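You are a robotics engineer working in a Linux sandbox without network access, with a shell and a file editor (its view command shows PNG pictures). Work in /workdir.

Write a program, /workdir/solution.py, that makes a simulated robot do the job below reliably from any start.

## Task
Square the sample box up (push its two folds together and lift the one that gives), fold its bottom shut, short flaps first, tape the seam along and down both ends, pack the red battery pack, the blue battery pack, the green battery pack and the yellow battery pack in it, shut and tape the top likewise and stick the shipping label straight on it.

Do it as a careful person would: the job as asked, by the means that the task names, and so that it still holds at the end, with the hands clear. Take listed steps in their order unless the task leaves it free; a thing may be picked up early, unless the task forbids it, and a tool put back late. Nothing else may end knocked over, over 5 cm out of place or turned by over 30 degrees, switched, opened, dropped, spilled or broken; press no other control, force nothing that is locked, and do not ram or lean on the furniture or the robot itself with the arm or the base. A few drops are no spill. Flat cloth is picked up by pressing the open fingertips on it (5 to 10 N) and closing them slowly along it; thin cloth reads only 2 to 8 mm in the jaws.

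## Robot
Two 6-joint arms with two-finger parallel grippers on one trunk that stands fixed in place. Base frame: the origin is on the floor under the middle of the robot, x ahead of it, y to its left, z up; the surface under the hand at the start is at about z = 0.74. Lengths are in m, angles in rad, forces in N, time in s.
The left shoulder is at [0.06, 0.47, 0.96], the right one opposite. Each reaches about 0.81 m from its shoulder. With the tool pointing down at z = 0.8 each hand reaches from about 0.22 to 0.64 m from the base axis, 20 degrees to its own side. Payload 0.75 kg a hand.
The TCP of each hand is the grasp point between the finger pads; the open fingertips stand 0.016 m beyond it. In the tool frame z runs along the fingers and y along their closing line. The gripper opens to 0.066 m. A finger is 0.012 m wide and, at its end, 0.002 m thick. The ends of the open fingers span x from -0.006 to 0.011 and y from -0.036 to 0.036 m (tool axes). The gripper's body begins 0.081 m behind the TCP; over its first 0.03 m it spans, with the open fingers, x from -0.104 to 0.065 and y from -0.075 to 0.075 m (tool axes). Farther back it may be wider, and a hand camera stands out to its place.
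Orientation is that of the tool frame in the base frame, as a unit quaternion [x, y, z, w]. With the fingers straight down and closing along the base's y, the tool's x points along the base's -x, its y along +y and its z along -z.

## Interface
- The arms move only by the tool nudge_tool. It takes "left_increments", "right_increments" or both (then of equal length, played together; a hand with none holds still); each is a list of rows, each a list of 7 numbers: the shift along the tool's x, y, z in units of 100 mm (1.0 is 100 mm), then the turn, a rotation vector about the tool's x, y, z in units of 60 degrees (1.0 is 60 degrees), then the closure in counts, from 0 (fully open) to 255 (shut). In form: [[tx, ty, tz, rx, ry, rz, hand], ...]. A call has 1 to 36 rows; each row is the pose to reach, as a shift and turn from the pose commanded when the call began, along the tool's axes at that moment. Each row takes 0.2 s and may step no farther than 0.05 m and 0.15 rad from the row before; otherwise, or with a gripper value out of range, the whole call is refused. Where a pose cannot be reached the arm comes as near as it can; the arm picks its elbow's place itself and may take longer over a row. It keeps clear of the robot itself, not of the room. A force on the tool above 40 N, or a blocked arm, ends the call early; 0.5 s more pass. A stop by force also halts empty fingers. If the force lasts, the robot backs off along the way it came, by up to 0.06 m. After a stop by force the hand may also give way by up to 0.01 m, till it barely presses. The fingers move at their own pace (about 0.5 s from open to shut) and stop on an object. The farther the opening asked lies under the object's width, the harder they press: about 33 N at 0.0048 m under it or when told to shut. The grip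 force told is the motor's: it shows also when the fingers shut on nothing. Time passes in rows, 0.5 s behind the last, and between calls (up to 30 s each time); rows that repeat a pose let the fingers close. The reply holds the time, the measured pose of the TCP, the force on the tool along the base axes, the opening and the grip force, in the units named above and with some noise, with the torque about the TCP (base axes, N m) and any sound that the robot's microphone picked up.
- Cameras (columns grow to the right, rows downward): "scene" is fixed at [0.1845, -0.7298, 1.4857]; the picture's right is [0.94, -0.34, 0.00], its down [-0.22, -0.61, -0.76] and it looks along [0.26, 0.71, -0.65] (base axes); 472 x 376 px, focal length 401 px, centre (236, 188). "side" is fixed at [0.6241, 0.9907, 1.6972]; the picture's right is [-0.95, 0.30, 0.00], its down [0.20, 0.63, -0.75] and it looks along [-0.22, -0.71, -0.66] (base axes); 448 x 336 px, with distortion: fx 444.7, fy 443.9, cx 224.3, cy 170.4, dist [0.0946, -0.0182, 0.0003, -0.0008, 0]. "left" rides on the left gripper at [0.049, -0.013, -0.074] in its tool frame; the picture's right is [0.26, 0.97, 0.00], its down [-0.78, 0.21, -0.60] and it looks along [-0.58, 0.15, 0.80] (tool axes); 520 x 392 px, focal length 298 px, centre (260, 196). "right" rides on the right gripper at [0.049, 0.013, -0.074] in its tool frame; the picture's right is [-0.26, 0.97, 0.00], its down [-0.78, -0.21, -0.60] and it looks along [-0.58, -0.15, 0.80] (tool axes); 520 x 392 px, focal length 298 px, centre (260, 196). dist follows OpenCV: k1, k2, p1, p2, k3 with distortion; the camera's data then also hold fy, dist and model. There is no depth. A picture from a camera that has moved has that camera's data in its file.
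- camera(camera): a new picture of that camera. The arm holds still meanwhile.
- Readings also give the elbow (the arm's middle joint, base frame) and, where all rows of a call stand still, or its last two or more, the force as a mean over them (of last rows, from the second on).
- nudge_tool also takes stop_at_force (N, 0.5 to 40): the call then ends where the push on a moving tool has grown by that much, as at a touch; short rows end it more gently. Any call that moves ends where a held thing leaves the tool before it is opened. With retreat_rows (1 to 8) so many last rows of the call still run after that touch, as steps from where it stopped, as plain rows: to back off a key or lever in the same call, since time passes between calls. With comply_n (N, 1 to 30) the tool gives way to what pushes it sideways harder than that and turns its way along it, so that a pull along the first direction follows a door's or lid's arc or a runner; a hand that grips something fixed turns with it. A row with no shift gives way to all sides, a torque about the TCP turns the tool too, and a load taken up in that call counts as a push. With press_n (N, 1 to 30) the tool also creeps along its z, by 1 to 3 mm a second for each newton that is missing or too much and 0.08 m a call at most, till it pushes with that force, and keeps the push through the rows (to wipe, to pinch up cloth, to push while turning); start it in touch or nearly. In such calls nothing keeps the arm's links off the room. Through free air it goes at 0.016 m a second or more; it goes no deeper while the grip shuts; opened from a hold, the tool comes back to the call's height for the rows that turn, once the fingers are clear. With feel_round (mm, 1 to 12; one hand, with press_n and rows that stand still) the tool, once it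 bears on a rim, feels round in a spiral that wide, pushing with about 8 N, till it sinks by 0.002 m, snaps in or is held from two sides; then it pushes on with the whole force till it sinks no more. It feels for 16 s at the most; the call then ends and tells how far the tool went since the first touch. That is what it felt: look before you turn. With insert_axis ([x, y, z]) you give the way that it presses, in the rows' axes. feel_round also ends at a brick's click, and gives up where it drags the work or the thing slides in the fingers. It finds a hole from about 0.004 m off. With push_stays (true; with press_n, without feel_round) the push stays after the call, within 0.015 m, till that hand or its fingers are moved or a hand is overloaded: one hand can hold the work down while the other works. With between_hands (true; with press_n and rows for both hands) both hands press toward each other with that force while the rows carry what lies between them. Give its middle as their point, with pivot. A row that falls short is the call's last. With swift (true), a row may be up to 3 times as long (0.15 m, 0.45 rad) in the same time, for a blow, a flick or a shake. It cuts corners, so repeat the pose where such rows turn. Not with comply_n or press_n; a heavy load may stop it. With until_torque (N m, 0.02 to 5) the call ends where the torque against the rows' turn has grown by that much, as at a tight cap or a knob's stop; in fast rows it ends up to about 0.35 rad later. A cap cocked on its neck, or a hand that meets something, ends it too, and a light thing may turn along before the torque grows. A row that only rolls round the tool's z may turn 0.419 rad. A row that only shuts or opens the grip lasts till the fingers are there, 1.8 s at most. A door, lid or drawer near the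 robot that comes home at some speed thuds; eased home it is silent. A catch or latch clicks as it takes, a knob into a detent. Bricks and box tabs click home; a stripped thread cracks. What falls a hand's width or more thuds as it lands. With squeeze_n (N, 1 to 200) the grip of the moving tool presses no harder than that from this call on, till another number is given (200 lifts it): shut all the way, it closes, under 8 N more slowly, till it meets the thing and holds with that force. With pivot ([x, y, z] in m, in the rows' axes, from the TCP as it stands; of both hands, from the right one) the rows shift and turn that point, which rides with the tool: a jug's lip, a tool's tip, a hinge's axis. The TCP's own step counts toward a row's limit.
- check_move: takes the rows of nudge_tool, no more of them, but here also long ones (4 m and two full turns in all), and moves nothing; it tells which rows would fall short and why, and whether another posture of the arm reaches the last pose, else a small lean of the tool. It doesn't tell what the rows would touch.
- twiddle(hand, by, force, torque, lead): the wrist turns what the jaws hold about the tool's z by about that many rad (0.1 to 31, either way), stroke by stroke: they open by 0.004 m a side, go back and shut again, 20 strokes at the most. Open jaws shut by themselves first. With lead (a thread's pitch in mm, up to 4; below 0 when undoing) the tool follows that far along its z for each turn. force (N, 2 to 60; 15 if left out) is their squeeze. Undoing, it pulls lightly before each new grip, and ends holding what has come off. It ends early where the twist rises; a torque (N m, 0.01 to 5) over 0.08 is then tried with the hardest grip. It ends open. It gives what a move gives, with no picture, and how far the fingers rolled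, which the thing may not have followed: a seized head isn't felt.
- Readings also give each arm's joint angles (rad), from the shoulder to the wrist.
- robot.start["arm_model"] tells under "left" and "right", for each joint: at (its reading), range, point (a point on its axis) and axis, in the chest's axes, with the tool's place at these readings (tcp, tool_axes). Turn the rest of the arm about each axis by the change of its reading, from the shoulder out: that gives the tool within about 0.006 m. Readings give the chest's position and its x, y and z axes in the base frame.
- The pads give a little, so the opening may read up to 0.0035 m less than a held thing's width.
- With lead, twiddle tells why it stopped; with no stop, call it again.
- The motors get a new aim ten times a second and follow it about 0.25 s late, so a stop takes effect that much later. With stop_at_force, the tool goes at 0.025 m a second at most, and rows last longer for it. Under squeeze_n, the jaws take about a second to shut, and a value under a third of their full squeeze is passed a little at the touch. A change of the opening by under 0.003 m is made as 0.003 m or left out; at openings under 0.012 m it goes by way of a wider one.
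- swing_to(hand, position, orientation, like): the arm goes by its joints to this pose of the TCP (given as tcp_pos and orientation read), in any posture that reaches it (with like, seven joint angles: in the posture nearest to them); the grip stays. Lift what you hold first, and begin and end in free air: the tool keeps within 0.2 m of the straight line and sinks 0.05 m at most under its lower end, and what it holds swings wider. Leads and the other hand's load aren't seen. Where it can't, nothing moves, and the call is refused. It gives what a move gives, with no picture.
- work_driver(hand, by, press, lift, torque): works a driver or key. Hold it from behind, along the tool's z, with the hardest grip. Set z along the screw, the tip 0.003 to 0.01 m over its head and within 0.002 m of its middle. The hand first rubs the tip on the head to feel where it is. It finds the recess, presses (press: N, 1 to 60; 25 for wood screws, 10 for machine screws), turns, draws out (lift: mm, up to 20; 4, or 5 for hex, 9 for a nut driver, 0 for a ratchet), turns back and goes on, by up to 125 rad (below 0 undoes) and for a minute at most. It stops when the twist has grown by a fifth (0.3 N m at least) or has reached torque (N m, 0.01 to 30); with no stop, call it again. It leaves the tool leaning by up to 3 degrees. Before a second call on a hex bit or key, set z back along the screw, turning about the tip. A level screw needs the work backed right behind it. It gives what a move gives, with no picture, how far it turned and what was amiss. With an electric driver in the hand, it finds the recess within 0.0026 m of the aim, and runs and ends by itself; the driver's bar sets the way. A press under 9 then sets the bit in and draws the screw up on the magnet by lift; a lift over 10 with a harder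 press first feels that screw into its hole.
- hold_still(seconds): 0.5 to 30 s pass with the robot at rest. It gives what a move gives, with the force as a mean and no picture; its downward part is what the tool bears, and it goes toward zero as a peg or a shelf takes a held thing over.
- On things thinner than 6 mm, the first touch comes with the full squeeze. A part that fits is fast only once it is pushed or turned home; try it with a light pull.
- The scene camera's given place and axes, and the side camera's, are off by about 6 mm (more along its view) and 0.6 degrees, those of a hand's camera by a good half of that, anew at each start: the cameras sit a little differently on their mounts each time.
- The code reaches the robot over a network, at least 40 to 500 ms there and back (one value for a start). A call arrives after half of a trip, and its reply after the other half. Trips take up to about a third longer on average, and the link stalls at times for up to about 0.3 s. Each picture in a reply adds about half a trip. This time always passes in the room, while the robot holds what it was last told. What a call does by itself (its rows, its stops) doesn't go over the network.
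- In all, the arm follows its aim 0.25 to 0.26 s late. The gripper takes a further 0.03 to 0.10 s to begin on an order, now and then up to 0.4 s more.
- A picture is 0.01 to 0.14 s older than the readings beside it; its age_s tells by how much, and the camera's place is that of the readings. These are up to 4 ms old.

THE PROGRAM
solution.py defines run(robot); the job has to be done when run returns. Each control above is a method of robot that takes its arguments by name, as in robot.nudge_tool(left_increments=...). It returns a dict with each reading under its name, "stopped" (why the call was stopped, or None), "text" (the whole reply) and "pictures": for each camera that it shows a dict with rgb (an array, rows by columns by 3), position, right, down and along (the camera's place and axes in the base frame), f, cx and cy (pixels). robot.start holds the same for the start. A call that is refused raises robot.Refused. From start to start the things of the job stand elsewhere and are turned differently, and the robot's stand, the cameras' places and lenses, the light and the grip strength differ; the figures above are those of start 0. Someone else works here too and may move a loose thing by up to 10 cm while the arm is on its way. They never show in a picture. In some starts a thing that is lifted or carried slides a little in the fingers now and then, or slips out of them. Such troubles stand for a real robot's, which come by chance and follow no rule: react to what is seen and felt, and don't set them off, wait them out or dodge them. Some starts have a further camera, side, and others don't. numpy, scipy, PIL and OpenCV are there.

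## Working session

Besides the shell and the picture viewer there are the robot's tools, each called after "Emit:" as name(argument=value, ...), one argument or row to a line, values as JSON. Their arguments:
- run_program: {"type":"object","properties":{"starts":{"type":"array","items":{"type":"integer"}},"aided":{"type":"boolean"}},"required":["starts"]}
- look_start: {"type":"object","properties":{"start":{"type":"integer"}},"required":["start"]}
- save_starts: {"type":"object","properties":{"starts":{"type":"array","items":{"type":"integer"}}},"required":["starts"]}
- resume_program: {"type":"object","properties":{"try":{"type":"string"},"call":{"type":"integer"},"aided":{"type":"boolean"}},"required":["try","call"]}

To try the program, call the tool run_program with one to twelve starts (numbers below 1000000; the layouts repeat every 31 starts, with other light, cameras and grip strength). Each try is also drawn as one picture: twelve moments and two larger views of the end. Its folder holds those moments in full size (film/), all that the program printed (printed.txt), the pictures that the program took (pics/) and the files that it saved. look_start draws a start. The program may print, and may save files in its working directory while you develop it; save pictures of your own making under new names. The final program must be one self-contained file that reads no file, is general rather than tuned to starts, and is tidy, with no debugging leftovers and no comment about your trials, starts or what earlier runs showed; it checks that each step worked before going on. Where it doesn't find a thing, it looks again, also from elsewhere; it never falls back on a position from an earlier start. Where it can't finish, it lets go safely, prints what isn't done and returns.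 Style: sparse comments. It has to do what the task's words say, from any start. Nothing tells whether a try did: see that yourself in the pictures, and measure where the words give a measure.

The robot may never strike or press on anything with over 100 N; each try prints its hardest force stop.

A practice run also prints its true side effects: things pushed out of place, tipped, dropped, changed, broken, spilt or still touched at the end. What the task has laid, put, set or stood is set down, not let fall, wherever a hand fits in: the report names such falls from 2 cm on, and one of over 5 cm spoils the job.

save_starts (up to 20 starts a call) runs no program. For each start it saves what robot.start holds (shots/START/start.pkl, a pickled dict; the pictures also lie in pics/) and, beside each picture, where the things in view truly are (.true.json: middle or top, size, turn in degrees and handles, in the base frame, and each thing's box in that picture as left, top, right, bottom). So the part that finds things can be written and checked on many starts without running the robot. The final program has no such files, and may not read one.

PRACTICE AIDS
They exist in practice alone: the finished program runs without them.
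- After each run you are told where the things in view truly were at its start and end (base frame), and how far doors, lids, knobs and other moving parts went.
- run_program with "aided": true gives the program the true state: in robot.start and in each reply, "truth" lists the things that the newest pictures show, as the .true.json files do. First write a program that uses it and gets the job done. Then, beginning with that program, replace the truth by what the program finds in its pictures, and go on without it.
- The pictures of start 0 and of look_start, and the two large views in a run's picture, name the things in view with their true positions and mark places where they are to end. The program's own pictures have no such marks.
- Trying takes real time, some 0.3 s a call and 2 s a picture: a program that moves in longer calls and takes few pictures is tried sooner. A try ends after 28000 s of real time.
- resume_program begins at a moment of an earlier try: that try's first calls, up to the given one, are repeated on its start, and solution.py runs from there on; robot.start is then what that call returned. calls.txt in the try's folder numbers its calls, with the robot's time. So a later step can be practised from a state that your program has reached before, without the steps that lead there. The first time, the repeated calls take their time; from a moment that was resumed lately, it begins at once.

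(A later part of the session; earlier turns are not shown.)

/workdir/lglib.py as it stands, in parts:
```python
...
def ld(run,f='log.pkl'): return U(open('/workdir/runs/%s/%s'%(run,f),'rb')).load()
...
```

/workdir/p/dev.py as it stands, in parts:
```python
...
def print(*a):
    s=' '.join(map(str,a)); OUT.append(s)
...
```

```bash
cd /workdir && cat lglib.py lg.py fv.py mk.sh ed.py dry.py dryall.sh; for s in 6 7; do echo "=== $s"; cat runs/051_start$s/out.txt | cut -c1-220; done
```

```text
exec(open('off.py').read())
class U(pickle.Unpickler):
    def persistent_load(self,name): return globals()[name]
def ld(run,f='log.pkl'): return U(open('/workdir/runs/%s/%s'%(run,f),'rb')).load()
def job_at(run,k): return ld(run,'ck%02d.pkl'%k)[0]
def unpack(p):
    png,f,mid,place,free=p; rgb=cv2.imdecode(png,1); v=View(dict(rgb=rgb,f=f,cx=mid[0]+.5,cy=mid[1]+.5),place); v.free=np.unpackbits(free)[:rgb.shape[0]*rgb.shape[1]].reshape(rgb.shape[:2]).astype(np.float32); return v
def show(run,a,b,hands=HANDS,pt=TIP):
    L,F=ld(run); rig=job_at(run,int(sorted(glob.glob('runs/%s/ck*'%run))[-1][-6:-4])).rig
    for e in L:
        if a<=e['n']<=b and e['call']!='camera':
            rig.take(e['reply']); s='%d %s'%(e['n'],','.join(w for w in e['where'][:2]))
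            for h in hands:
                if h+'_increments' in e['args']:
                    A=rig.arm[h].tool(e['goal'][h]); N=rig.now(h); p=apply(N,pt)
                    s+=' | %s at %s miss %s rot %s push %s F %s w %.1f'%(h[0],(p*1000).round().astype(int),((p-apply(A,pt))*1000).round().astype(int),np.degrees(rotvec(N[:3,:3]@A[:3,:3].T)).round().astype(int),e['push'][h].round().astype(int),rig.force(h).round().astype(int),rig.width[h]*1000)
            if '|' in s: print(s.replace('  ',' ').replace('  ',' ').replace('[ ','['),e['reply']['stopped'] or '',' '.join('%s %.0f'%(t['name'][11:],t['now']) for t in e['reply'].get('truth') or [] if t['name'] in WATCH))
WATCH=['sample box right wall']
def overlay(f,xs,scale=1.5,model=None):
    ims=[]
    for p in f['views'][-1][:4]:
        v=unpack(p); im=None; m=model or f['guesses'][f['k'] if isinstance(f['k'],int) else 0][0]
        for x,c in zip(xs,((0,255,0),(255,0,255),(0,255,255))):
            P,_=m.lines(x); im=draw(v,P[m.visible(x,P,v)],scale,c,im)
        ims.append(im)
    return ims
def getf(run,n): return [f for f in ld(run)[1] if f['n']==n][-1]
def tru(f): return np.where(np.isnan(f['true']),f['x'],f['true'])
exec(open('lglib.py').read())
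show(sys.argv[1],int(sys.argv[2]),int(sys.argv[3]),sys.argv[4:] or HANDS)
exec(open('lglib.py').read())
if __name__=='__main__' and sys.argv[0]=='fv.py':
    ims=[]
    for run,n in zip(sys.argv[1::2],sys.argv[2::2]):
        f=getf(run,int(n)); ims+=overlay(f,[f['x']]+([tru(f)] if f['true'] is not None else []),float(os.environ.get('S',1.3)))
    grid(ims,2)
#!/bin/sh
# usage: mk.sh "python statement that sets CFG"
cd /workdir/p; cat [a-h]_*.py dev.py > ../solution.py; echo "$1" >> ../solution.py; python3 -m py_compile ../solution.py
def sub(f,a,b):
    f='/workdir/p/'+f; s=open(f).read(); assert s.count(a)==1,(f,s.count(a),a); open(f,'w').write(s.replace(a,b))
def cut(f,a,b,new):
    f='/workdir/p/'+f; s=open(f).read(); i=s.index(a); j=s.index(b,i+1) if b else len(s); open(f,'w').write(s[:i]+new+s[j:])
exec(open('off.py').read()); exec(open('lay.py').read().split("if __name__")[0])
import traceback,faulthandler
class Bot:
    Refused=KeyError
    def __init__(s): s.start=pickle.load(open('shots/0/start.pkl','rb'))
def play(self,tracks,grips=None,pushes=None,**o):
    f=sys._getframe(1); where=[]
    while f and f.f_code.co_name not in ('<module>','attempt','dry'): where.append('%s:%d'%(f.f_code.co_name,f.f_lineno)); f=f.f_back
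    for h,tr in tracks.items():
        tr=np.array(tr); j=np.abs(np.diff(np.vstack([self.goal[h],tr]),axis=0)).max()
        self.goal[h]=self.q[h]=self.sent[h]=tr[-1]; self.grip[h]=(grips or {}).get(h,self.grip[h])
        self.width[h]=max(0.066*(1-self.grip[h]/255),{'carry':0.0504,'take_gun':0.022,'tape':0.022,'return_gun':0.022}.get(where[-1].split(':')[0],0.0504 if any(w.startswith('carry') for w in where) else 0) if (h=='right' or 'tape' not in where[-1]) else 0)
        if pushes: self.push[h]=pushes[h][-1]
        if j>0.45: NOTE.append((where[::-1][:2],h,'jump %.2f'%j))
        if self.arm[h].margin(tr)<0.03: NOTE.append((where[::-1][:2],h,'margin %.2f'%self.arm[h].margin(tr)))
    for h,tr in tracks.items():
        c,r=self.arm[h].balls(np.array(tr),self.width[h],False)
        for name,bl in self.blocks.items():
            d=min([(outside(b,c)-r).min() for b in bl],default=1)
            if d<-0.002 and name!='box' and not(name=='gun' and 'gun' in ' '.join(where)): NOTE.append((where[::-1][:2],h,'%s %.3f'%(name,d)))
        c,r=self.arm[h].balls(np.array(tr),self.width[h]); o,s=self.arm[OTHER[h]].balls(np.array(tracks.get(OTHER[h],[self.goal[OTHER[h]]])),self.width[OTHER[h]])
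        d=(np.linalg.norm(c[:,:,None]-o[:,None],axis=-1)-r[:,None]-s).min()
        if d<0.003: NOTE.append((where[::-1][:2],h,'other arm %.3f'%d))
    self.rows+=len(tr)+3
Rig.wait=lambda *a:None; Rig.play=play; Rig.shoot=lambda s,h:(None,s.goal[h]); Rig.rows=0
def find(self,name,*g,hands=HANDS):
    m,x=(g or [(self.model[name],self.at[name])])[0]; self.note(name,m,x); self.watch(m,np.array(x,float),hands,0); return 0
Bench.find=find; Bench.unmoved=lambda *a:True; Job.taped=lambda s,h,e:(s.rig.look(h,s.rim()[0]+e*HALF_LENGTH,lean(-e,38),0.24),1); Job.in_box=lambda s,n:np.linalg.norm((s.at(n)-s.at("box"))[:2])<0.03 and (s.packed.append(n) or s.rig.blocks.update({n:[]}) or True); Job.measure_gun=lambda s:None
def survey(self):
    T=layout(S); g=lambda n:[t for t in T if t['name']==n]
    fs=sorted(glob.glob('runs/*_start*/survey.pkl')); fs=[f for f in fs if int(f.split('start')[1].split('/')[0])%31==S and os.path.exists(f.replace('survey','ck01'))]
    if fs:
        b=U(open(fs[-1].replace('survey','ck01'),'rb')).load()[0].bench; self.bare=b.bare
        for n in b.at: self.note(n,b.model[n],b.at[n])
    else:
        t=(g('sample box') or [dict(centre=[0.42,-0.25],yaw=-90)])[0]; a=rad(t['yaw']); c=np.array(t['centre'][:2])+0.075*np.array([np.cos(a),np.sin(a)])
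        self.note('box',FlatCarton(),np.r_[c,a,FlatCarton.REST]); self.note('gun',Gun(),[0.44,min(-0.45,c[1]-0.29),rad(S%7*6-18),0])
        t=g('shipping label')[0]; self.note('label',Label(),[*t['centre'][:2],rad(t['yaw']+90),0]); ly=t['centre'][1]
        for n,t in zip(np.random.default_rng(S).permutation(PACKS),g('battery pack')): self.note(str(n),Pack(str(n)),[*t['centre'][:2],rad(t['yaw']),0])
        cb=(g('clipboard') or [dict(centre=[0.5,ly+0.27])])[0]['centre']; G=ground_map(TABLE,0.005)
        bare=(G[...,0]>cb[0]-0.28)&(G[...,1]<cb[1]+0.1)&(outside((flat(cb[0],cb[1],0),(0.115,0.08,1)),G)>0)&(G[...,0]<0.66)
        self.bare=cv2.distanceTransform(bare.astype(np.uint8),cv2.DIST_L2,5)*0.005
    self.rig.floor=0.79
    for h in HANDS: self.rig.park(h)
class U(pickle.Unpickler):
    def persistent_load(self,name): return globals()[name]
Bench.survey=survey
for S in map(int,sys.argv[1:]):
    faulthandler.dump_traceback_later(150,exit=True); job=Job(Bot()); t0=time.time(); print('#### layout',S)
    for k,(text,action,*args) in enumerate(job.steps()):
        NOTE=[]; t1=time.time()
        try: action(*args); err=None
        except Exception as e: err=traceback.format_exc(limit=-3) if not isinstance(e,Trouble) else str(e)+' '+str([(f.name,f.lineno) for f in traceback.extract_tb(e.__traceback__)[1:4]])
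        N={}
        for w,h,s in NOTE: N.setdefault((w[0],h,s.split()[0]),s)
        if N or err or time.time()-t1>25: print(k,text,'%.0fs'%(time.time()-t1),[(a[0],a[1][0],b) for a,b in N.items()],err or '')
        if k==3: print('  packs',[(n[0],*job.at(n)[:2].round(2).tolist(),round(np.degrees(job.at(n)[2])),int(job.bench.model[n].height/0.02)) for n in PACKS])
        if err: break
    print('  %.0f s cpu, %.0f s robot, box'%(time.time()-t0,job.rig.rows*0.2),job.at('box').round(3))
if os.environ.get('X'): exec(os.environ['X'])
(timeout 560 python3 -u dry.py ${1:-0 1 2 3 4 5 6 7 8 9 10 11 12 13 14 15} > v/d1.txt 2>&1 & timeout 560 python3 -u dry.py ${2:-16 17 18 19 20 21 22 23 24 25 26 27 28 29 30} > v/d2.txt 2>&1; wait); cat v/d1.txt v/d2.txt | grep -v "packs \[\|s cpu" | cut -c1-200 | tr '\n' '~' | sed 's/~#### layout/ #/g' | tr '~' '\n' | head -60
=== 6
== 0 find the things [0] t=0
  gauge [-1.   2.1  0. ] 0.18
  box share 0.53 at 396.6 -240.0 -92.4 1.3 | err 0.5 -1.1 0.0 1.3
  gun share 0.73 at 434.8 -599.8 8.3 -0.4 | err -0.1 0.0 -1.9 -0.4
  label share 0.85 at 605.4 30.9 6.6 0.4 | err 0.5 0.1 -0.6 0.2
  red share 0.94 at 350.8 -1.1 -8.8 -0.1 | err -0.3 -0.0 -0.0 -0.1
  blue share 0.92 at 308.1 144.9 -61.7 -0.4 | err -0.5 0.0 0.1 -0.4
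  green share 0.83 at 592.6 -109.2 70.8 -0.5 | err 0.2 0.0 -0.4 -0.5
  yellow share 0.93 at 453.9 89.1 16.0 -0.0 | err 0.2 -0.2 -0.2 -0.0
== 1 clear the place for the box [70] t=139
  [76] yellow k=0 looks=1 share 0.79 at 453.8 88.8 16.0 0.2 | err 0.0 -0.5 -0.2 0.2
  [84] near yellow True share 1.00 moved 0.3 0.6 0.0 -0.1
  [102] yellow k=0 looks=1 share 0.74 at 311.4 261.1 0.4 -0.1 | err 0.2 0.3 0.2 -0.1
  [108] blue k=0 looks=1 share 0.90 at 308.2 144.6 -61.7 -0.5 | err -0.3 -0.2 0.1 -0.5
  [114] near blue True share 1.00 moved -0.2 -0.6 0.1 -0.1
  [132] blue k=0 looks=1 share 0.79 at 312.2 262.4 1.0 0.0 | err 0.0 -0.4 -0.2 0.0
  [138] red k=0 looks=1 share 0.99 at 351.1 -1.2 -8.8 -0.5 | err 0.1 -0.1 0.0 -0.5
  [146] near red True share 1.00 moved 0.4 -0.0 0.0 -0.1
  [163] red k=0 looks=1 share 0.86 at 570.8 -260.2 -90.1 0.0 | err -0.0 -0.9 -0.3 0.0
== 2 bring the box to its place [164] t=336
  [171] box k=0 looks=1 share 0.49 at 395.8 -242.1 -92.4 1.9 87.9 -0.0 0.0 0.0 0.0 | err -0.3 -3.1 -0.0 2.0 0.0 -0.0 0.0 0.0 0.0
  [179] near box True share 0.31 moved 2.1 2.1 0.1 -0.0
  [189] box k=0 looks=1 share 0.46 at 382.7 -185.2 -96.4 2.3 87.8 -0.0 0.0 0.0 0.0 | err -0.3 -3.2 0.2 2.3 -0.1 -0.0 -0.1 0.0 0.0
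== 3 fetch the far packs [190] t=389
  [196] green k=0 looks=1 share 0.86 at 592.3 -109.4 70.9 -0.3 | err -0.1 -0.1 -0.3 -0.3
  [204] near green True share 0.97 moved 0.4 0.5 -0.0 -0.0
  [222] green k=0 looks=1 share 0.78 at 609.2 -370.9 60.5 0.2 | err -0.1 -0.7 0.3 0.2
== 4 square the box up [223] t=454
  [227] near box True share 0.49 moved 1.8 3.4 -0.0 -0.2
  [254] box k=0 looks=1 share 0.53 at 392.1 -113.0 -95.4 -0.3 -0.2 -1.5 -2.9 -0.2 -0.5 | err -0.1 -0.1 0.3 -0.4 -0.0 -1.5 nan -0.2 -0.5
== 5 stand the box bottom up [255] t=521
  [259] near box True share 0.44 moved 0.0 0.4 -0.2 -0.1
  [274] box k=0 looks=1 share 0.60 at 368.7 -47.7 91.7 -0.1 2.3 -0.6 -0.7 -0.7 -0.6 | err 0.1 -0.0 0.2 -0.9 0.1 -0.8 -0.7 -0.7 -0.6
== 6 fold the short bottom flaps [275] t=596
  [279] near box True share 0.48 moved 0.5 -0.1 -0.1 0.1
  [293] box k=0 looks=1 share 0.61 at 370.1 -48.4 92.0 0.4 0.9 0.2 -1.0 90.2 88.7 | err -0.4 -0.4 0.5 -0.4 0.3 -0.0 -1.0 -1.3 -1.5
== 7 turn the box for taping [294] t=642
  [312] box k=0 looks=1 share 0.59 at 369.6 -42.9 -0.3 0.8 2.6 0.0 -0.6 89.8 90.5 | err 0.4 -0.0 -0.1 0.1 -0.1 0.0 0.3 -0.2 -0.9
== 8 fold the long bottom flaps [313] t=682
  [317] near box True share 0.45 moved 0.6 0.1 0.0 -0.1
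  [329] box k=1 looks=1 share 0.63 at 366.3 -42.9 -0.0 2.0 2.2 49.8 45.9 90.0 96.4 | err 0.1 -0.2 -0.0 1.2 0.1 1.5 -2.1 0.0 5.1
== 9 tape the bottom [330] t=726
  [334] gun k=0 looks=1 share 0.94 at 435.2 -600.0 10.3 0.0 | err 0.2 -0.2 0.1 0.0
   [335] ['tape:1824', 'take_gun:1753'] right hand out of reach, approached as far as the arm can: row 22 (row 22: the arm can't take that pose from this posture; short by 0.016 m and 0.105 rad)
  [339] near gun True share 0.48 moved -0.3 0.1 0.2 0.1
  [346] in hand: roller [ 0.2  1.8 -0.4] turn [-0.4  0.2  0.7] true: centre [-0.  2. -1.] handle [-0.  3.  0.]
   [386] ['tape:1860', 'follow:339'] heard: snap
  [402] box k=0 looks=1 share 0.57 at 365.9 -41.3 -0.0 0.9 2.1 93.1 90.2 83.9 88.1 | err -0.1 -0.3 -0.2 0.2 -0.2 2.8 -0.1 -6.3 -3.2
trouble: the tape does not hold the seam and both ends
  [415] box k=0 looks=1 share 0.56 at 365.8 -41.2 0.1 0.8 2.2 82.7 69.1 85.9 81.3 | err -0.1 -0.2 -0.1 0.0 -0.1 -7.6 -21.2 -4.3 -10.0
  [419] gun k=0 looks=1 share 0.89 at 438.9 -598.3 10.5 0.2 | err -0.1 -0.5 0.3 0.2
  [426] near gun True share 0.59 moved -0.5 -0.3 0.1 0.1
  [436] in hand: roller [-2.4  1.5 -4.1] turn [-0.4  1.3  0.6] true: centre [0. 1. 0.] handle [-0.  3. -0.]
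   [478] ['tape:1860', 'follow:339'] heard: snap
  [494] box k=1 looks=1 share 0.58 at 365.7 -39.9 0.4 0.7 2.3 95.5 69.4 89.2 82.0 | err 0.5 -0.1 -0.0 -0.0 -0.2 5.2 -20.9 -0.9 -9.2
trouble: the tape does not hold the seam and both ends
  [504] box k=0 looks=1 share 0.57 at 365.4 -39.8 0.3 1.1 2.2 95.5 69.3 85.5 82.2 | err 0.3 -0.0 -0.1 0.3 -0.4 5.2 -21.0 -4.6 -9.0
  [508] gun k=0 looks=1 share 0.93 at 437.3 -600.8 11.0 0.2 | err 0.4 -0.1 0.8 0.2
  [513] near gun True share 0.58 moved -0.3 0.2 0.0 0.1
  [523] in hand: roller [-0.   1.5 -5. ] turn [-0.5  1.6  0.5] true: centre [-0.  1.  0.] handle [-0.  2. -1.]
   [564] ['tape:1860', 'follow:339'] heard: snap
  [580] box k=1 looks=1 share 0.57 at 366.2 -39.5 0.5 0.8 2.2 95.5 69.3 86.1 82.3 | err 0.3 -0.0 -0.0 0.1 -0.1 5.2 -21.0 -3.9 -8.8
trouble: the tape does not hold the seam and both ends
  [590] box k=0 looks=1 share 0.58 at 366.0 -39.5 0.4 1.1 2.2 95.5 69.1 86.2 82.4 | err 0.2 0.0 -0.1 0.3 -0.0 5.2 -21.2 -3.8 -8.7
  [594] gun k=0 looks=1 share 0.94 at 438.8 -600.1 11.5 0.3 | err -0.1 -0.4 0.3 0.3
  [598] near gun True share 0.56 moved -0.5 0.3 0.1 0.2
  [608] in hand: roller [-1.2  1.6 -4.7] turn [-0.4  1.6  0.6] true: centre [-0.  1.  0.] handle [ 0.  3. -1.]
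   [650] ['tape:1860', 'follow:339'] heard: snap
  [666] box k=0 looks=1 share 0.58 at 365.8 -38.3 0.7 0.9 2.2 93.8 69.2 87.7 82.6 | err -0.1 0.1 -0.3 0.1 -0.6 3.5 -21.1 -2.3 -8.5
trouble: the tape does not hold the seam and both ends
FAILED Trouble('four attempts have failed') [('attempt', 1158)]
=== 7
== 0 find the things [0] t=0
  gauge [ 3.7 -1.4  0. ] -0.25
  box share 0.52 at 344.8 -229.1 -81.2 0.8 | err 0.6 -0.6 0.1 0.9
  gun share 0.75 at 456.6 -507.2 20.2 -0.3 | err 0.1 -0.6 -0.5 -0.3
  label share 0.73 at 615.3 29.3 19.8 0.3 | err 0.5 -0.3 0.1 0.1
  red share 0.93 at 336.6 23.9 16.6 -0.2 | err -0.2 0.0 -0.1 -0.2
  blue share 0.92 at 335.8 120.1 6.6 -0.1 | err -0.4 0.2 -0.2 -0.1
  green share 0.93 at 472.5 22.8 7.8 -0.4 | err -0.3 0.5 0.0 -0.4
  yellow share 0.89 at 466.5 118.4 -9.4 -0.0 | err 0.3 0.1 -0.2 -0.0
== 1 clear the place for the box [70] t=127
  [76] yellow k=0 looks=1 share 0.74 at 466.4 117.4 -9.2 -0.6 | err 0.2 -0.9 0.0 -0.6
  [84] near yellow True share 1.00 moved -0.4 1.2 0.0 -0.1
  [100] yellow k=0 looks=1 share 0.99 at 318.0 210.3 0.0 -0.6 | err -0.6 0.4 0.3 -0.6
  [106] green k=0 looks=1 share 0.91 at 472.1 23.0 8.0 -0.4 | err -0.7 0.8 0.3 -0.4
  [114] near green True share 0.90 moved -0.5 0.2 -0.2 -0.2
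  [131] green k=0 looks=1 share 0.82 at 308.6 301.9 90.3 -0.3 | err -0.4 -0.1 -0.5 -0.3
  [137] blue k=0 looks=1 share 0.98 at 335.8 119.9 6.8 -0.6 | err -0.4 0.1 0.0 -0.6
  [145] near blue True share 1.00 moved -0.1 0.4 -0.0 -0.1
  [162] blue k=0 looks=1 share 0.98 at 318.5 211.7 0.2 -0.5 | err -0.1 -0.3 0.4 -0.5
  [168] red k=0 looks=1 share 0.99 at 336.7 23.8 16.7 -0.3 | err -0.1 -0.0 -0.0 -0.3
  [176] near red True share 1.00 moved -0.6 0.5 0.0 -0.1
  [193] red k=0 looks=1 share 0.92 at 310.3 303.5 90.8 -0.4 | err 0.3 0.5 0.0 -0.4
== 2 bring the box to its place [194] t=349
  [200] box k=0 looks=1 share 0.43 at 343.1 -227.2 -81.4 2.3 88.1 -0.1 -0.0 0.0 -0.1 | err -1.1 1.3 -0.1 2.3 0.1 -0.1 -0.0 0.0 -0.1
  [207] near box True share 0.40 moved 2.9 -0.1 -0.0 -0.1
  [217] box k=0 looks=1 share 0.43 at 377.7 -178.3 -96.4 2.3 88.0 -0.1 -0.0 0.0 -0.1 | err -0.6 -3.3 0.1 2.4 0.1 -0.1 -0.1 0.0 -0.1
== 3 fetch the far packs [218] t=396
== 4 square the box up [219] t=396
  [223] near box True share 0.46 moved 1.1 3.4 -0.0 -0.2
  [249] box k=0 looks=1 share 0.49 at 387.1 -109.6 -95.0 -0.1 -0.4 -1.5 -4.3 -1.0 -1.1 | err -0.2 -0.3 0.5 -0.1 -0.4 -1.5 nan -1.0 -1.1
== 5 stand the box bottom up [250] t=461
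  [254] near box True share 0.37 moved -0.4 -0.6 -0.3 -0.0
  [269] box k=0 looks=1 share 0.57 at 366.6 -48.5 92.0 0.2 2.0 -0.4 -0.4 -0.8 -1.0 | err -0.3 0.3 -0.0 -0.6 0.0 -0.6 -0.4 -0.8 -1.0
== 6 fold the short bottom flaps [270] t=540
  [274] near box True share 0.42 moved 0.3 -0.1 0.1 -0.0
  [288] box k=0 looks=1 share 0.60 at 367.2 -49.5 92.8 0.2 1.2 0.0 -0.7 90.2 87.6 | err -0.6 0.1 0.2 -0.6 0.2 -0.2 -0.7 -0.8 -1.4
== 7 turn the box for taping [289] t=583
  [307] box k=0 looks=1 share 0.57 at 372.2 -42.5 -0.6 0.6 2.5 -0.3 -0.8 88.2 89.8 | err -0.1 0.3 -0.1 -0.1 0.0 -0.3 0.0 -0.7 -1.1
  [325] box k=0 looks=1 share 0.58 at 363.8 -44.3 -0.6 0.6 2.6 -0.3 -1.0 88.4 90.0 | err 0.3 -0.0 0.1 -0.2 0.1 -0.3 -0.1 -0.5 -0.9
== 8 fold the long bottom flaps [326] t=658
  [330] near box True share 0.47 moved 0.3 -0.4 -0.1 -0.1
  [341] box k=1 looks=1 share 0.61 at 360.5 -44.1 -0.3 0.8 1.8 50.8 45.5 87.8 87.7 | err -0.8 -0.4 0.2 -0.1 -0.7 3.2 -2.4 -1.3 -3.2
== 9 tape the bottom [342] t=697
  [346] gun k=0 looks=1 share 0.90 at 456.1 -506.3 20.6 -0.1 | err -0.4 0.4 -0.2 -0.1
  [353] near gun True share 0.57 moved -0.7 -1.2 0.3 0.1
  [363] in hand: roller [ -2.7  -0.8 -31.7] turn [ 0.6 10.4 -0.4] true: centre [ 1.  2. -3.] handle [2. 2. 2.]
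trouble: the right hand cannot reach [ 0.23 -0.03  1.04]
   [396] ['recover:1165', 'lift:1177'] heard: snap
  [412] box k=0 looks=1 share 0.64 at 361.1 -43.1 -0.7 0.3 2.3 53.2 53.2 87.1 88.6 | err -0.1 -0.1 -0.2 -0.5 -0.1 -0.1 0.0 -1.9 -2.2
  [416] gun k=0 looks=1 share 0.83 at 461.2 -501.8 20.4 0.0 | err -0.3 -0.1 -0.4 0.0
  [423] near gun True share 0.54 moved -0.4 -1.5 0.4 0.1
  [433] in hand: roller [-0.9 -0.4 -8.1] turn [ 0.7  2.2 -0.2] true: centre [1. 2. 0.] handle [1. 2. 1.]
   [474] ['tape:1860', 'follow:339'] heard: snap
  [490] box k=0 looks=1 share 0.54 at 360.0 -42.0 -0.4 0.4 1.7 82.3 96.3 83.2 89.7 | err -1.0 -0.4 -0.0 -0.4 -0.9 -8.0 6.0 -6.8 -1.1
trouble: the tape does not hold the seam and both ends
  [503] box k=0 looks=1 share 0.50 at 360.0 -41.9 -0.3 0.4 1.7 81.9 96.3 82.9 82.8 | err -1.1 -0.3 0.0 -0.4 -0.9 -8.4 6.0 -7.1 -8.0
  [507] gun k=0 looks=1 share 0.85 at 463.3 -498.2 20.2 0.2 | err -0.3 0.5 -0.5 0.2
  [514] near gun True share 0.62 moved -0.6 -1.4 0.4 0.1
  [524] in hand: roller [ -5.1  -2.1 -36.4] turn [ 0.5 12.4 -0.8] true: centre [ 5.  2. -6.] handle [7. 1. 8.]
trouble: the right hand cannot reach [ 0.23 -0.03  1.04]
   [557] ['recover:1165', 'lift:1177'] heard: snap
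  [573] box k=0 looks=1 share 0.58 at 362.9 -43.9 -0.7 0.6 2.4 93.9 69.0 86.7 82.5 | err -0.1 0.2 -0.1 -0.2 0.1 3.6 -21.2 -3.3 -8.2
  [577] gun k=0 looks=1 share 0.90 at 474.9 -496.1 20.6 0.2 | err -0.7 -0.3 -0.1 0.2
  [584] near gun True share 0.64 moved -1.2 -1.2 0.1 0.1
  [592] in hand: roller [-0.7 -0.3 -8.3] turn [ 0.   2.  -0.3] true: centre [1. 1. 0.] handle [2. 1. 4.]
   [633] ['tape:1860', 'follow:339'] heard: snap
  [649] box k=1 looks=1 share 0.55 at 363.1 -42.2 -0.6 0.7 2.4 93.9 69.0 86.1 82.7 | err 0.1 -0.2 -0.1 -0.0 -0.1 3.6 -21.2 -3.9 -8.0
trouble: the tape does not hold the seam and both ends
FAILED Trouble('four attempts have failed') [('attempt', 1158)]
```

```bash
cd /workdir && for s in 0 5 9 11 12; do echo "=== $s"; sed -n '/== 9/,$p' runs/051_start$s/out.txt | cut -c1-170 | grep -v "near \|gun k=0"; done
```

```text
=== 0
== 9 tape the bottom [317] t=794
  [338] in hand: roller [ -0.6   0.5 -10.7] turn [-0.4  3.5  0.3] true: centre [ 0. -0. -2.] handle [-0.  2. -1.]
   [375] ['tape:1860', 'follow:339'] heard: snap
  [390] box k=0 looks=1 share 0.52 at 363.4 -35.8 -0.2 0.4 2.0 85.3 93.2 88.1 82.4 | err 0.0 -0.3 -0.4 -0.3 -0.6 -5.0 2.9 -2.1 -9.1
trouble: the tape does not hold the seam and both ends
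  [403] box k=0 looks=1 share 0.54 at 363.6 -35.8 -0.1 0.7 2.2 96.1 93.2 82.0 89.5 | err 0.2 -0.2 -0.3 -0.1 -0.4 5.8 2.9 -8.2 -2.0
  [424] in hand: roller [ 0.6  2.7 -3.2] turn [-0.3  1.1  1. ] true: centre [-1.  1. -0.] handle [-1.  3. -1.]
   [465] ['tape:1860', 'follow:339'] heard: snap
   [467] ['tape:1862', 'return_gun:1790'] heard: thud | stopped in row 23 (right hand): the held thing left the tool; the commanded pose is now the measured one
trouble: stopped in row 23 (right hand): the held thing left the tool; the commanded pose is now the measured one
  [478] box k=0 looks=1 share 0.49 at 365.9 21.3 4.4 0.0 1.7 74.7 88.9 83.8 81.6 | err 0.2 -0.6 -0.2 -0.7 -0.7 -15.6 -1.4 -6.3 -9.7
  [569] in hand: roller [-1.3  0.7 -3.2] turn [-0.1  0.8  0.3] true: centre [-1.  1. -0.] handle [ 0.  2. -2.]
trouble: the right hand cannot reach [0.51 0.04 1.12]
  [593] box k=1 looks=1 share 0.48 at 366.2 13.9 4.4 0.5 2.1 53.4 89.4 82.6 83.6 | err -0.0 -0.5 -0.4 -0.3 -0.6 -36.9 -0.9 -7.5 -7.7
  [614] in hand: roller [-1.9  0.6  0.6] turn [-0.1 -0.6  0.4] true: centre [-1.  1.  0.] handle [-1.  2.  1.]
trouble: the right hand cannot reach [0.51 0.03 1.12]
FAILED Trouble('four attempts have failed') [('attempt', 1158)]
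=== 5
== 9 tape the bottom [259] t=636
   [264] ['tape:1824', 'take_gun:1753'] right hand out of reach, approached as far as the arm can: row 18 (row 18: joint 6 at its end (1 is at the shoulder); short by 0.0
  [278] in hand: roller [ -4.4  -2.9 -22.6] turn [-0.2  7.9 -1. ] true: centre [  5.   1. -10.] handle [ 9.  0. 11.]
   [308] ['tape:1855', 'run:1811'] right hand out of reach, approached as far as the arm can: row 9 (row 9: the arm can't take that pose from this posture; short by 0.004
trouble: a pose was out of reach
  [326] box k=0 looks=1 share 0.55 at 364.8 -22.8 -7.3 0.3 -2.0 54.3 48.8 90.7 88.9 | err 0.2 -0.3 -0.3 -0.5 0.2 1.0 0.5 -0.5 -2.5
  [345] in hand: roller [ -3.   -2.6 -22.1] turn [-0.2  7.8 -0.9] true: centre [  4.   1. -11.] handle [ 8.  0. 11.]
trouble: the right hand cannot reach [0.24 0.01 1.04]
  [393] box k=1 looks=1 share 0.54 at 362.0 -13.1 -10.1 0.8 -2.8 54.5 49.0 94.4 89.3 | err -0.3 0.7 0.0 0.0 -0.6 1.2 0.4 3.3 -2.1
  [412] in hand: roller [ -3.2  -2.6 -22.4] turn [-0.2  7.8 -0.9] true: centre [  5.   1. -11.] handle [ 8.  1. 10.]
trouble: the right hand cannot reach [0.33 0.   1.09]
  [459] box k=0 looks=1 share 0.54 at 361.1 -5.6 -13.0 0.9 -2.4 54.5 50.6 94.4 89.6 | err 0.1 -0.1 -0.2 0.1 -0.2 1.2 0.5 3.3 -1.8
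  [478] in hand: roller [ -3.7  -2.5 -22.7] turn [-0.2  8.  -0.8] true: centre [  4.   1. -10.] handle [ 8.  0. 11.]
trouble: the right hand cannot reach [0.33 0.01 1.09]
FAILED Trouble('four attempts have failed') [('attempt', 1158)]
=== 9
== 9 tape the bottom [273] t=664
  [294] in hand: roller [ -2.7  -2.8 -32. ] turn [-0.2 10.7 -1. ] true: centre [ 3.  1. -9.] handle [ 6. -1.  8.]
trouble: the right hand cannot reach [ 0.24 -0.03  1.04]
  [343] box k=1 looks=1 share 0.61 at 368.3 -38.2 -2.7 -0.4 1.3 50.9 54.0 94.0 87.4 | err 0.7 -0.4 -0.5 -1.2 -0.2 -2.4 0.8 5.5 -1.9
  [363] in hand: roller [ -5.9  -2.7 -38.3] turn [ 0.3 12.7 -0.9] true: centre [  4.   1. -10.] handle [ 6. -1.  7.]
trouble: the right hand cannot reach [ 0.24 -0.02  1.04]
  [411] box k=1 looks=1 share 0.62 at 368.1 -37.9 -2.5 -0.5 1.4 53.4 53.8 87.9 86.4 | err 0.5 -0.7 -0.2 -1.3 0.0 0.1 0.5 -0.6 -2.9
  [431] in hand: roller [ -3.8  -2.8 -27.9] turn [-0.1  9.3 -1. ] true: centre [  4.   0. -10.] handle [ 7. -1. 10.]
trouble: the right hand cannot reach [ 0.24 -0.02  1.04]
  [478] box k=1 looks=1 share 0.60 at 367.8 -31.9 -5.3 -0.0 -0.8 53.7 51.0 88.2 86.8 | err 0.4 -0.3 -0.6 -0.8 -0.1 0.4 0.7 -0.3 -2.5
  [499] in hand: roller [ -4.8  -2.6 -21.6] turn [-0.2  7.9 -0.9] true: centre [  5.   0. -14.] handle [ 9. -1.  9.]
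trouble: the right hand cannot reach [ 0.24 -0.01  1.04]
FAILED Trouble('four attempts have failed') [('attempt', 1158)]
=== 11
== 9 tape the bottom [297] t=651
  [318] in hand: roller [  0.3   1.2 -10.5] turn [-0.2  2.9  0.4] true: centre [-1.  1.  1.] handle [-0.  2. -0.]
   [360] ['tape:1860', 'follow:339'] heard: snap
  [375] box k=0 looks=1 share 0.49 at 360.2 -43.9 -0.1 0.7 2.0 96.3 93.8 87.6 90.3 | err -1.4 0.6 0.1 -0.0 -0.7 6.0 3.5 -3.4 -0.3
trouble: the tape does not hold the seam and both ends
  [388] box k=0 looks=1 share 0.48 at 360.3 -44.0 -0.2 0.4 2.1 96.3 87.2 81.0 87.5 | err -1.3 0.4 -0.0 -0.4 -0.6 6.0 -3.1 -10.0 -3.1
  [409] in hand: roller [ 1.   1.  -4.1] turn [-0.3  1.1  0.4] true: centre [-1.  1.  1.] handle [-0.  2. -0.]
   [450] ['tape:1860', 'follow:339'] heard: snap
   [453] ['tape:1862', 'return_gun:1791'] heard: thud | stopped in row 4 (right hand): the held thing left the tool; the commanded pose is now the measured one
trouble: stopped in row 4 (right hand): the held thing left the tool; the commanded pose is now the measured one
  [464] box k=0 looks=1 share 0.49 at 360.9 -43.3 0.3 -0.2 2.0 48.5 91.3 81.1 85.2 | err -1.8 0.2 0.0 -0.9 -0.3 -41.8 1.0 -9.8 -5.4
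  [485] in hand: roller [ 0.1  1.2 -1.4] turn [-0.3  0.3  0.5] true: centre [-1.  0.  1.] handle [-1.  2.  0.]
   [527] ['tape:1860', 'follow:339'] heard: snap
  [541] box k=1 looks=1 share 0.50 at 360.9 -41.2 0.8 -0.9 2.1 49.1 69.6 42.8 80.8 | err -1.2 -0.2 0.2 -1.7 -0.1 -41.2 -20.7 -48.1 -9.7
trouble: the tape does not hold the seam and both ends
  [551] box k=0 looks=1 share 0.51 at 360.9 -40.9 0.7 -0.8 2.1 50.4 69.6 43.3 81.0 | err -1.3 0.1 0.2 -1.6 -0.1 -39.9 -20.7 -47.6 -9.5
   [568] ['tape:1829', 'go:416'] heard: thud | stopped in row 4 (right hand): the held thing left the tool; the commanded pose is now the measured one
trouble: stopped in row 4 (right hand): the held thing left the tool; the commanded pose is now the measured one
FAILED Trouble('four attempts have failed') [('attempt', 1158)]
=== 12
== 9 tape the bottom [346] t=756
  [367] in hand: roller [-0.6  1.8 -3.7] turn [-0.1  0.8  0.7] true: centre [-1. -1.  1.] handle [-1.  0. -1.]
   [409] ['tape:1860', 'follow:339'] heard: snap
  [425] box k=0 looks=1 share 0.51 at 366.0 -39.3 -1.2 0.6 1.4 93.4 91.1 88.1 82.6 | err -0.6 0.5 -0.4 -0.2 -0.9 3.1 0.8 -4.0 -7.8
trouble: the tape does not hold the seam and both ends
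  [438] box k=0 looks=1 share 0.46 at 366.0 -39.2 -1.3 0.6 1.3 93.4 92.4 82.0 82.5 | err -0.5 0.6 -0.4 -0.2 -1.1 3.1 2.1 -10.1 -7.9
   [456] ['tape:1824', 'take_gun:1768'] stopped in row 5 (right hand): the held thing left the tool; the commanded pose is now the measured one
trouble: stopped in row 5 (right hand): the held thing left the tool; the commanded pose is now the measured one
  [469] box k=0 looks=1 share 0.47 at 365.4 -39.3 -1.2 0.6 1.2 93.4 91.6 81.7 82.9 | err -1.1 0.5 -0.4 -0.2 -1.2 3.1 1.3 -10.4 -7.5
  [485] in hand: roller [-0.3  0.  -7. ] turn [ 0.4  1.6 -0. ] true: centre [-1. -0. -0.] handle [-1. -1.  1.]
   [527] ['tape:1860', 'follow:339'] heard: snap
  [542] box k=0 looks=1 share 0.48 at 366.4 -37.7 -0.9 0.4 1.7 93.4 69.4 88.7 81.6 | err 0.1 0.3 -0.4 -0.4 -0.6 3.1 -20.9 -3.4 -8.8
trouble: the tape does not hold the seam and both ends
  [552] box k=0 looks=1 share 0.48 at 365.9 -37.9 -0.8 0.4 1.5 93.4 69.4 88.1 81.5 | err -0.4 0.2 -0.3 -0.4 -0.8 3.1 -20.9 -4.0 -8.9
  [568] in hand: roller [ 1.1  1.6 -7.3] turn [-0.3  1.8  0.6] true: centre [-2. -1.  1.] handle [-2.  1. -0.]
   [609] ['tape:1860', 'follow:339'] heard: snap
  [625] box k=0 looks=1 share 0.45 at 365.1 -37.0 -1.0 0.6 1.0 94.3 90.3 84.4 81.7 | err -1.1 0.6 -0.7 -0.2 -1.5 4.0 0.0 -7.6 -8.5
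trouble: the tape does not hold the seam and both ends
FAILED Trouble('four attempts have failed') [('attempt', 1158)]
```

```bash
cd /workdir && for s in 1 3 10; do echo "=== $s"; cat runs/051_start$s/out.txt | cut -c1-190 | grep -v "near "; done; ls runs/051_start3; cat runs/051_start3/calls.txt | sed -n '68,95p' | cut -c1-200
```

```text
=== 1
== 0 find the things [0] t=0
  gauge [2.6 4.1 0. ] 0.47
  box share 0.51 at 328.0 -259.2 -82.8 0.2 | err 1.3 -1.0 0.2 0.3
  gun share 0.66 at 424.8 -504.1 7.5 0.0 | err -0.0 0.7 0.1 0.0
  label share 0.58 at 609.1 96.2 5.6 -0.3 | err -1.8 -0.6 0.2 -0.5
  red share 0.83 at 354.7 13.2 -23.5 -0.4 | err 0.1 -0.4 0.0 -0.4
  blue share 0.79 at 305.1 146.2 -74.1 0.2 | err -0.4 0.9 0.4 0.2
  green share 0.85 at 486.5 73.6 -77.2 0.1 | err 0.4 -0.1 0.3 0.1
  yellow share 0.78 at 630.7 -129.3 -80.5 0.2 | err 1.0 -0.2 0.0 0.2
== 1 clear the place for the box [70] t=148
  [76] green k=0 looks=1 share 0.73 at 486.4 73.8 -77.2 -0.3 | err 0.3 0.0 0.3 -0.3
  [102] green k=0 looks=1 share 0.98 at 308.8 258.9 -149.7 -0.2 | err -0.8 -0.5 -0.2 -0.2
  [108] blue k=0 looks=1 share 0.84 at 305.2 146.1 -74.1 -0.0 | err -0.3 0.8 0.4 -0.0
  [134] blue k=0 looks=1 share 0.83 at 309.6 257.8 -149.8 -0.3 | err 0.1 0.4 -0.3 -0.3
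  [140] red k=0 looks=1 share 0.86 at 354.9 13.1 -23.5 -0.4 | err 0.3 -0.6 0.1 -0.4
  [166] red k=0 looks=1 share 0.78 at 551.1 -196.5 -89.3 -1.8 | err -0.2 0.2 0.3 -1.8
== 2 bring the box to its place [167] t=377
  [173] box k=0 looks=1 share 0.50 at 326.9 -260.0 -83.0 1.4 87.9 0.0 -0.0 0.0 -0.1 | err 0.2 -1.8 -0.1 1.5 -0.0 0.0 -0.0 0.0 -0.1
  [191] box k=0 looks=1 share 0.44 at 363.9 -184.6 -73.7 1.3 87.9 0.0 -0.0 0.0 -0.1 | err 0.2 -1.6 -0.1 1.3 -0.0 0.0 -0.0 0.0 -0.1
== 3 fetch the far packs [192] t=433
  [198] yellow k=0 looks=1 share 0.91 at 630.2 -128.8 -80.8 -1.0 | err 0.4 0.2 -0.3 -1.0
  [213] yellow k=0 looks=1 share 0.88 at 601.5 -300.4 -104.7 -1.5 | err -0.6 -0.1 -0.2 -1.5
== 4 square the box up [214] t=489
  [246] box k=0 looks=1 share 0.43 at 347.1 -114.3 -73.4 0.2 1.9 -0.2 1.0 -1.1 -0.9 | err -1.0 -0.0 -0.2 0.2 0.3 -0.2 nan -1.1 -0.9
== 5 stand the box bottom up [247] t=564
trouble: there is no room to turn the box over
  [257] box k=0 looks=1 share 0.41 at 348.4 -114.3 -72.8 -0.2 1.6 -2.6 1.4 -3.5 -1.8 | err 0.4 -0.0 0.3 -0.2 -0.0 -2.6 1.4 -3.5 -1.8
trouble: there is no room to turn the box over
  [267] box k=0 looks=1 share 0.40 at 347.2 -114.4 -73.4 -0.1 1.8 -0.5 1.3 -1.0 -0.7 | err -0.8 -0.1 -0.3 -0.1 0.2 -0.5 1.3 -1.0 -0.7
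trouble: there is no room to turn the box over
  [277] box k=0 looks=1 share 0.42 at 348.7 -113.8 -73.2 -0.1 1.8 -0.1 1.6 -3.8 -0.9 | err 0.7 0.5 -0.1 -0.1 0.2 -0.1 1.6 -3.8 -0.9
trouble: there is no room to turn the box over
FAILED Trouble('four attempts have failed') [('attempt', 1158)]
=== 3
== 0 find the things [0] t=0
  gauge [ 4.9 -1.   0. ] 0.01
  box share 0.54 at 365.8 -240.4 -94.4 0.7 | err 0.4 -1.3 0.1 0.8
  gun share 0.69 at 456.0 -531.9 9.0 0.1 | err 0.1 1.1 1.0 0.1
  label share 0.84 at 618.3 95.7 9.3 0.5 | err -0.5 -0.3 0.3 0.3
  red share 0.94 at 396.4 40.5 8.4 -0.3 | err -0.4 0.5 0.4 -0.3
  blue share 0.93 at 350.2 116.4 -0.7 -0.1 | err 0.4 -0.5 0.3 -0.1
  green share 0.94 at 521.9 98.0 -83.1 -0.2 | err 0.0 0.0 -0.1 -0.2
  yellow share 0.85 at 595.3 -71.4 -80.7 -0.2 | err 0.5 -0.5 -0.7 -0.2
== 1 clear the place for the box [70] t=124
  [76] green k=0 looks=1 share 0.72 at 521.6 98.1 -83.1 -0.4 | err -0.2 0.1 -0.2 -0.4
   [80] ['tidy:1331', 'set_aside:1315'] stopped in row 1 (left hand): the force on the tool passed its limit at 50 N (the readings are from after the stop); the commanded pose is now the mea
trouble: stopped in row 1 (left hand): the force on the tool passed its limit at 50 N (the readings are from after the stop); the commanded pose is now the measured one
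  [91] box k=0 looks=1 share 0.51 at 365.0 -238.0 -94.6 1.3 87.8 -0.1 -0.1 0.0 -0.1 | err -0.3 1.0 -0.1 1.4 -0.1 -0.1 -0.1 0.0 -0.1
  [97] green k=0 looks=1 share 0.74 at 521.7 98.1 -83.1 -0.4 | err -0.1 0.1 -0.1 -0.4
   [101] ['tidy:1331', 'set_aside:1315'] stopped in row 1 (left hand): the force on the tool passed its limit at 51 N (the readings are from after the stop); the commanded pose is now the me
trouble: stopped in row 1 (left hand): the force on the tool passed its limit at 51 N (the readings are from after the stop); the commanded pose is now the measured one
  [112] box k=0 looks=1 share 0.45 at 365.0 -237.9 -94.7 1.1 87.8 -0.1 -0.1 0.0 -0.1 | err -0.3 1.1 -0.2 1.2 -0.1 -0.1 -0.1 0.0 -0.1
  [118] green k=0 looks=1 share 0.72 at 521.7 98.0 -83.1 -0.4 | err -0.2 0.0 -0.1 -0.4
   [122] ['tidy:1331', 'set_aside:1315'] stopped in row 1 (left hand): the force on the tool passed its limit at 49 N (the readings are from after the stop); the commanded pose is now the me
trouble: stopped in row 1 (left hand): the force on the tool passed its limit at 49 N (the readings are from after the stop); the commanded pose is now the measured one
  [133] box k=0 looks=1 share 0.49 at 364.9 -237.8 -94.6 1.2 87.8 -0.1 -0.1 0.0 -0.1 | err -0.4 1.2 -0.1 1.3 -0.1 -0.1 -0.1 0.0 -0.1
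  [139] green k=0 looks=1 share 0.74 at 521.7 97.9 -83.1 -0.5 | err -0.1 -0.1 -0.1 -0.5
   [143] ['tidy:1331', 'set_aside:1315'] stopped in row 1 (left hand): the force on the tool passed its limit at 57 N (the readings are from after the stop); the commanded pose is now the me
trouble: stopped in row 1 (left hand): the force on the tool passed its limit at 57 N (the readings are from after the stop); the commanded pose is now the measured one
FAILED Trouble('four attempts have failed') [('attempt', 1158)]
=== 10
== 0 find the things [0] t=0
  gauge [-5.1 -0.5  0. ] -0.10
  box share 0.52 at 488.1 -339.9 -112.1 1.8 | err -1.1 -0.7 -0.0 1.7
  gun share 0.75 at 450.7 -653.9 6.4 -0.5 | err -0.0 -3.3 0.5 -0.5
  label share 0.76 at 595.2 -54.9 13.1 -0.2 | err 0.4 -0.0 0.2 -0.4
  red share 0.80 at 313.6 -59.7 -0.9 0.1 | err -0.2 0.7 0.2 0.1
  blue share 0.85 at 289.1 107.3 85.6 -0.1 | err -0.0 -0.4 -0.3 -0.1
  green share 0.82 at 467.9 -74.9 0.0 -0.2 | err 0.1 0.7 0.1 -0.2
  yellow share 0.81 at 409.8 42.8 4.5 -0.1 | err -0.2 0.3 -0.4 -0.1
== 1 clear the place for the box [70] t=129
  [76] yellow k=0 looks=1 share 0.83 at 410.0 43.3 4.3 -0.7 | err 0.1 0.8 -0.6 -0.7
  [101] yellow k=0 looks=1 share 0.90 at 312.7 207.4 0.3 -0.3 | err -0.5 -0.3 0.4 -0.3
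  [107] green k=0 looks=1 share 0.93 at 468.0 -74.9 -0.1 -1.3 | err 0.2 0.7 -0.0 -1.3
trouble: there is no room for the green pack
  [118] box k=0 looks=1 share 0.49 at 488.9 -341.1 -112.3 0.1 88.0 -0.0 -0.0 0.1 -0.2 | err -0.4 -1.9 -0.2 0.1 0.1 -0.0 -0.0 0.1 -0.2
  [124] green k=0 looks=1 share 0.91 at 468.2 -75.0 -0.2 -1.8 | err 0.4 0.6 -0.1 -1.8
trouble: there is no room for the green pack
  [135] box k=0 looks=1 share 0.43 at 488.4 -341.1 -112.4 -0.5 88.0 0.0 -0.0 0.1 -0.1 | err -0.9 -2.0 -0.4 -0.5 0.0 0.0 -0.0 0.1 -0.1
  [141] green k=0 looks=1 share 0.93 at 468.2 -74.9 -0.2 -2.0 | err 0.4 0.7 -0.1 -2.0
trouble: there is no room for the green pack
  [152] box k=0 looks=1 share 0.45 at 488.3 -341.1 -112.4 -0.6 87.9 0.0 -0.0 0.1 -0.1 | err -0.9 -2.0 -0.3 -0.6 -0.0 0.0 -0.0 0.1 -0.1
  [158] green k=0 looks=1 share 0.91 at 468.0 -75.0 -0.2 -2.0 | err 0.3 0.6 -0.1 -2.0
trouble: there is no room for the green pack
FAILED Trouble('four attempts have failed') [('attempt', 1158)]
calls.txt
ck00.pkl
ck01.pkl
film
film.png
log.pkl
out.txt
pics
printed.txt
s01.png
solution.py
survey.pkl
68 121.3 s nudge_tool
69 121.3 s camera
70 123.6 s nudge_tool
71 156.7 s nudge_tool
72 157.9 s nudge_tool
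73 158.0 s camera
74 163.7 s nudge_tool
75 164.9 s nudge_tool
76 164.9 s camera
77 168.2 s nudge_tool
78 172.8 s nudge_tool
79 174.0 s nudge_tool
80 175.1 s nudge_tool
81 177.1 s nudge_tool
82 179.0 s nudge_tool
83 182.4 s nudge_tool
84 183.2 s swing_to
85 184.4 s nudge_tool
86 188.3 s nudge_tool
87 189.5 s nudge_tool
88 189.5 s camera
89 193.7 s nudge_tool
90 194.9 s nudge_tool
91 194.9 s camera
92 199.9 s nudge_tool
93 201.1 s nudge_tool
94 201.1 s camera
95 207.0 s nudge_tool
```

```bash
cd /workdir && python3 lg.py 051_start3 76 86 left; cat > e.py <<'E'
exec(open('lglib.py').read())
L,F=ld('051_start3')
for e in L:
    if 77<=e['n']<=81 and e['call']!='camera':
        print(e['n'],e['where'],np.array(e['reply']['left_joint angles']),e['goal']['left'],e['reply']['left_wrist_force'],e['reply']['left_wrist_torque'], len(e['args'].get('left_increments',[])))
        if e['n'] in (79,80): print(np.array(e['args']['left_increments']))
E
python3 e.py
```

```text
78 tidy:1331,set_aside:1315 | l at [523 108 835] miss [3 -5 11] rot [-1 -1 0] push [0 0 0] F [-4 3 1] w 66.0  
79 tidy:1331,set_aside:1315 | l at [524 108 811] miss [5 -5 31] rot [-2 -1 0] push [0 0 0] F [-13 10 23] w 63.9  
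80 tidy:1331,set_aside:1315 | l at [523 107 811] miss [4 -5 32] rot [-1 -1 0] push [0 0 0] F [-6 2 5] w 65.5 stopped in row 1 (left hand): the force on the tool passed its limit at 50 N (the readings are from after the stop); the commanded pose is now the measured one 
81 recover:1165,lift:1177 | l at [525 119 925] miss [4 0 14] rot [-1 -2 0] push [0 0 0] F [3 -3 -1] w 66.0  right wall 2
83 recover:1170,park:455 | l at [310 375 1101] miss [-3 1 2] rot [-1 -2 0] push [0 0 0] F [1 0 2] w 66.0  
86 find_box:1404,find:2040 | l at [290 -53 1007] miss [-4 -2 -1] rot [0 0 0] push [0 0 0] F [-2 5 -1] w 66.0  right wall 2
77 ['tidy:1331', 'set_aside:1315', 'carry:1259', 'approach:1247', 'park:455', 'go:416', 'sweep:350', 'play:307', 'call:312'] [ 0.696  0.686  0.     1.065 -0.159  1.058 -2.733] [ 0.6949  0.6973  1.0773 -0.1602  1.0551 -2.7382] [3.2, -2.8, 0.0] [0.01, 0.05, 0.01] 0
78 ['tidy:1331', 'set_aside:1315', 'carry:1259', 'approach:1248', 'go:416', 'sweep:350', 'play:307', 'call:312'] [ 0.618  0.833  0.     0.981  0.147  1.185 -0.88 ] [ 0.6171  0.8392  0.9983  0.1406  1.1837 -0.8791] [-4.1, 3.0, 1.0] [0.01, -0.03, -0.06] 20
79 ['tidy:1331', 'set_aside:1315', 'carry:1259', 'approach:1249', 'follow:339', 'play:307', 'call:312'] [ 0.616  0.86   0.     1.011  0.155  1.119 -0.887] [ 0.6171  0.9016  1.035   0.1487  1.0861 -0.898 ] [-13.4, 9.6, 23.1] [0.52, -0.49, 0.54] 3
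[[ 0.0654 -0.0315  0.1958  0.009   0.0083  0.0035  0.    ]
 [ 0.0942 -0.0341  0.3429  0.0094  0.0081  0.0086  0.    ]
 [ 0.1229 -0.0368  0.49    0.0098  0.0079  0.0092  0.    ]]
80 ['tidy:1331', 'set_aside:1315', 'carry:1259', 'approach:1250', 'settle:360', 'play:307', 'call:312'] [ 0.618  0.859  0.     1.014  0.154  1.122 -0.887] [ 0.6171  0.9016  1.035   0.1487  1.0861 -0.898 ] [-5.7, 2.1, 5.2] [0.03, -0.23, 0.15] 1
[[ 0.0949 -0.0401  0.2328  0.0142  0.0225  0.0052  0.    ]]
81 ['recover:1165', 'lift:1177', 'sweep:350', 'play:307', 'call:312'] [ 0.602  0.599  0.     1.126  0.154  1.114 -0.888] [ 0.6039  0.6206  1.1295  0.156   1.1213 -0.8851] [2.8, -3.2, -0.9] [0.0, -0.05, 0.03] 7
```

```bash
cd /workdir && ls runs/051_start3/pics | head -60 | tr '\n' ' '; ls runs/051_start3/film; S=1.3 python3 fv.py 051_start3 76
```

```text
000_left.json 000_left.png 000_right.json 000_right.png 000_scene.json 000_scene.png 000_side.json 000_side.png 006_left.json 006_left.png 009_left.json 009_left.png 013_left.json 013_left.png 016_left.json 016_left.png 020_left.json 020_left.png 024_left.json 024_left.png 028_left.json 028_left.png 031_left.json 031_left.png 035_left.json 035_left.png 039_left.json 039_left.png 042_left.json 042_left.png 048_right.json 048_right.png 051_right.json 051_right.png 055_right.json 055_right.png 059_right.json 059_right.png 063_right.json 063_right.png 067_right.json 067_right.png 071_right.json 071_right.png 075_right.json 075_right.png 078_right.json 078_right.png 082_right.json 082_right.png 085_right.json 085_right.png 091_left.json 091_left.png 094_left.json 094_left.png 109_left.json 109_left.png 112_right.json 112_right.png 00_0s.png
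01_24s.png
02_44s.png
03_59s.png
04_80s.png
05_102s.png
06_124s.png
07_179s.png
08_214s.png
09_241s.png
10_284s.png
11_328s.png
```

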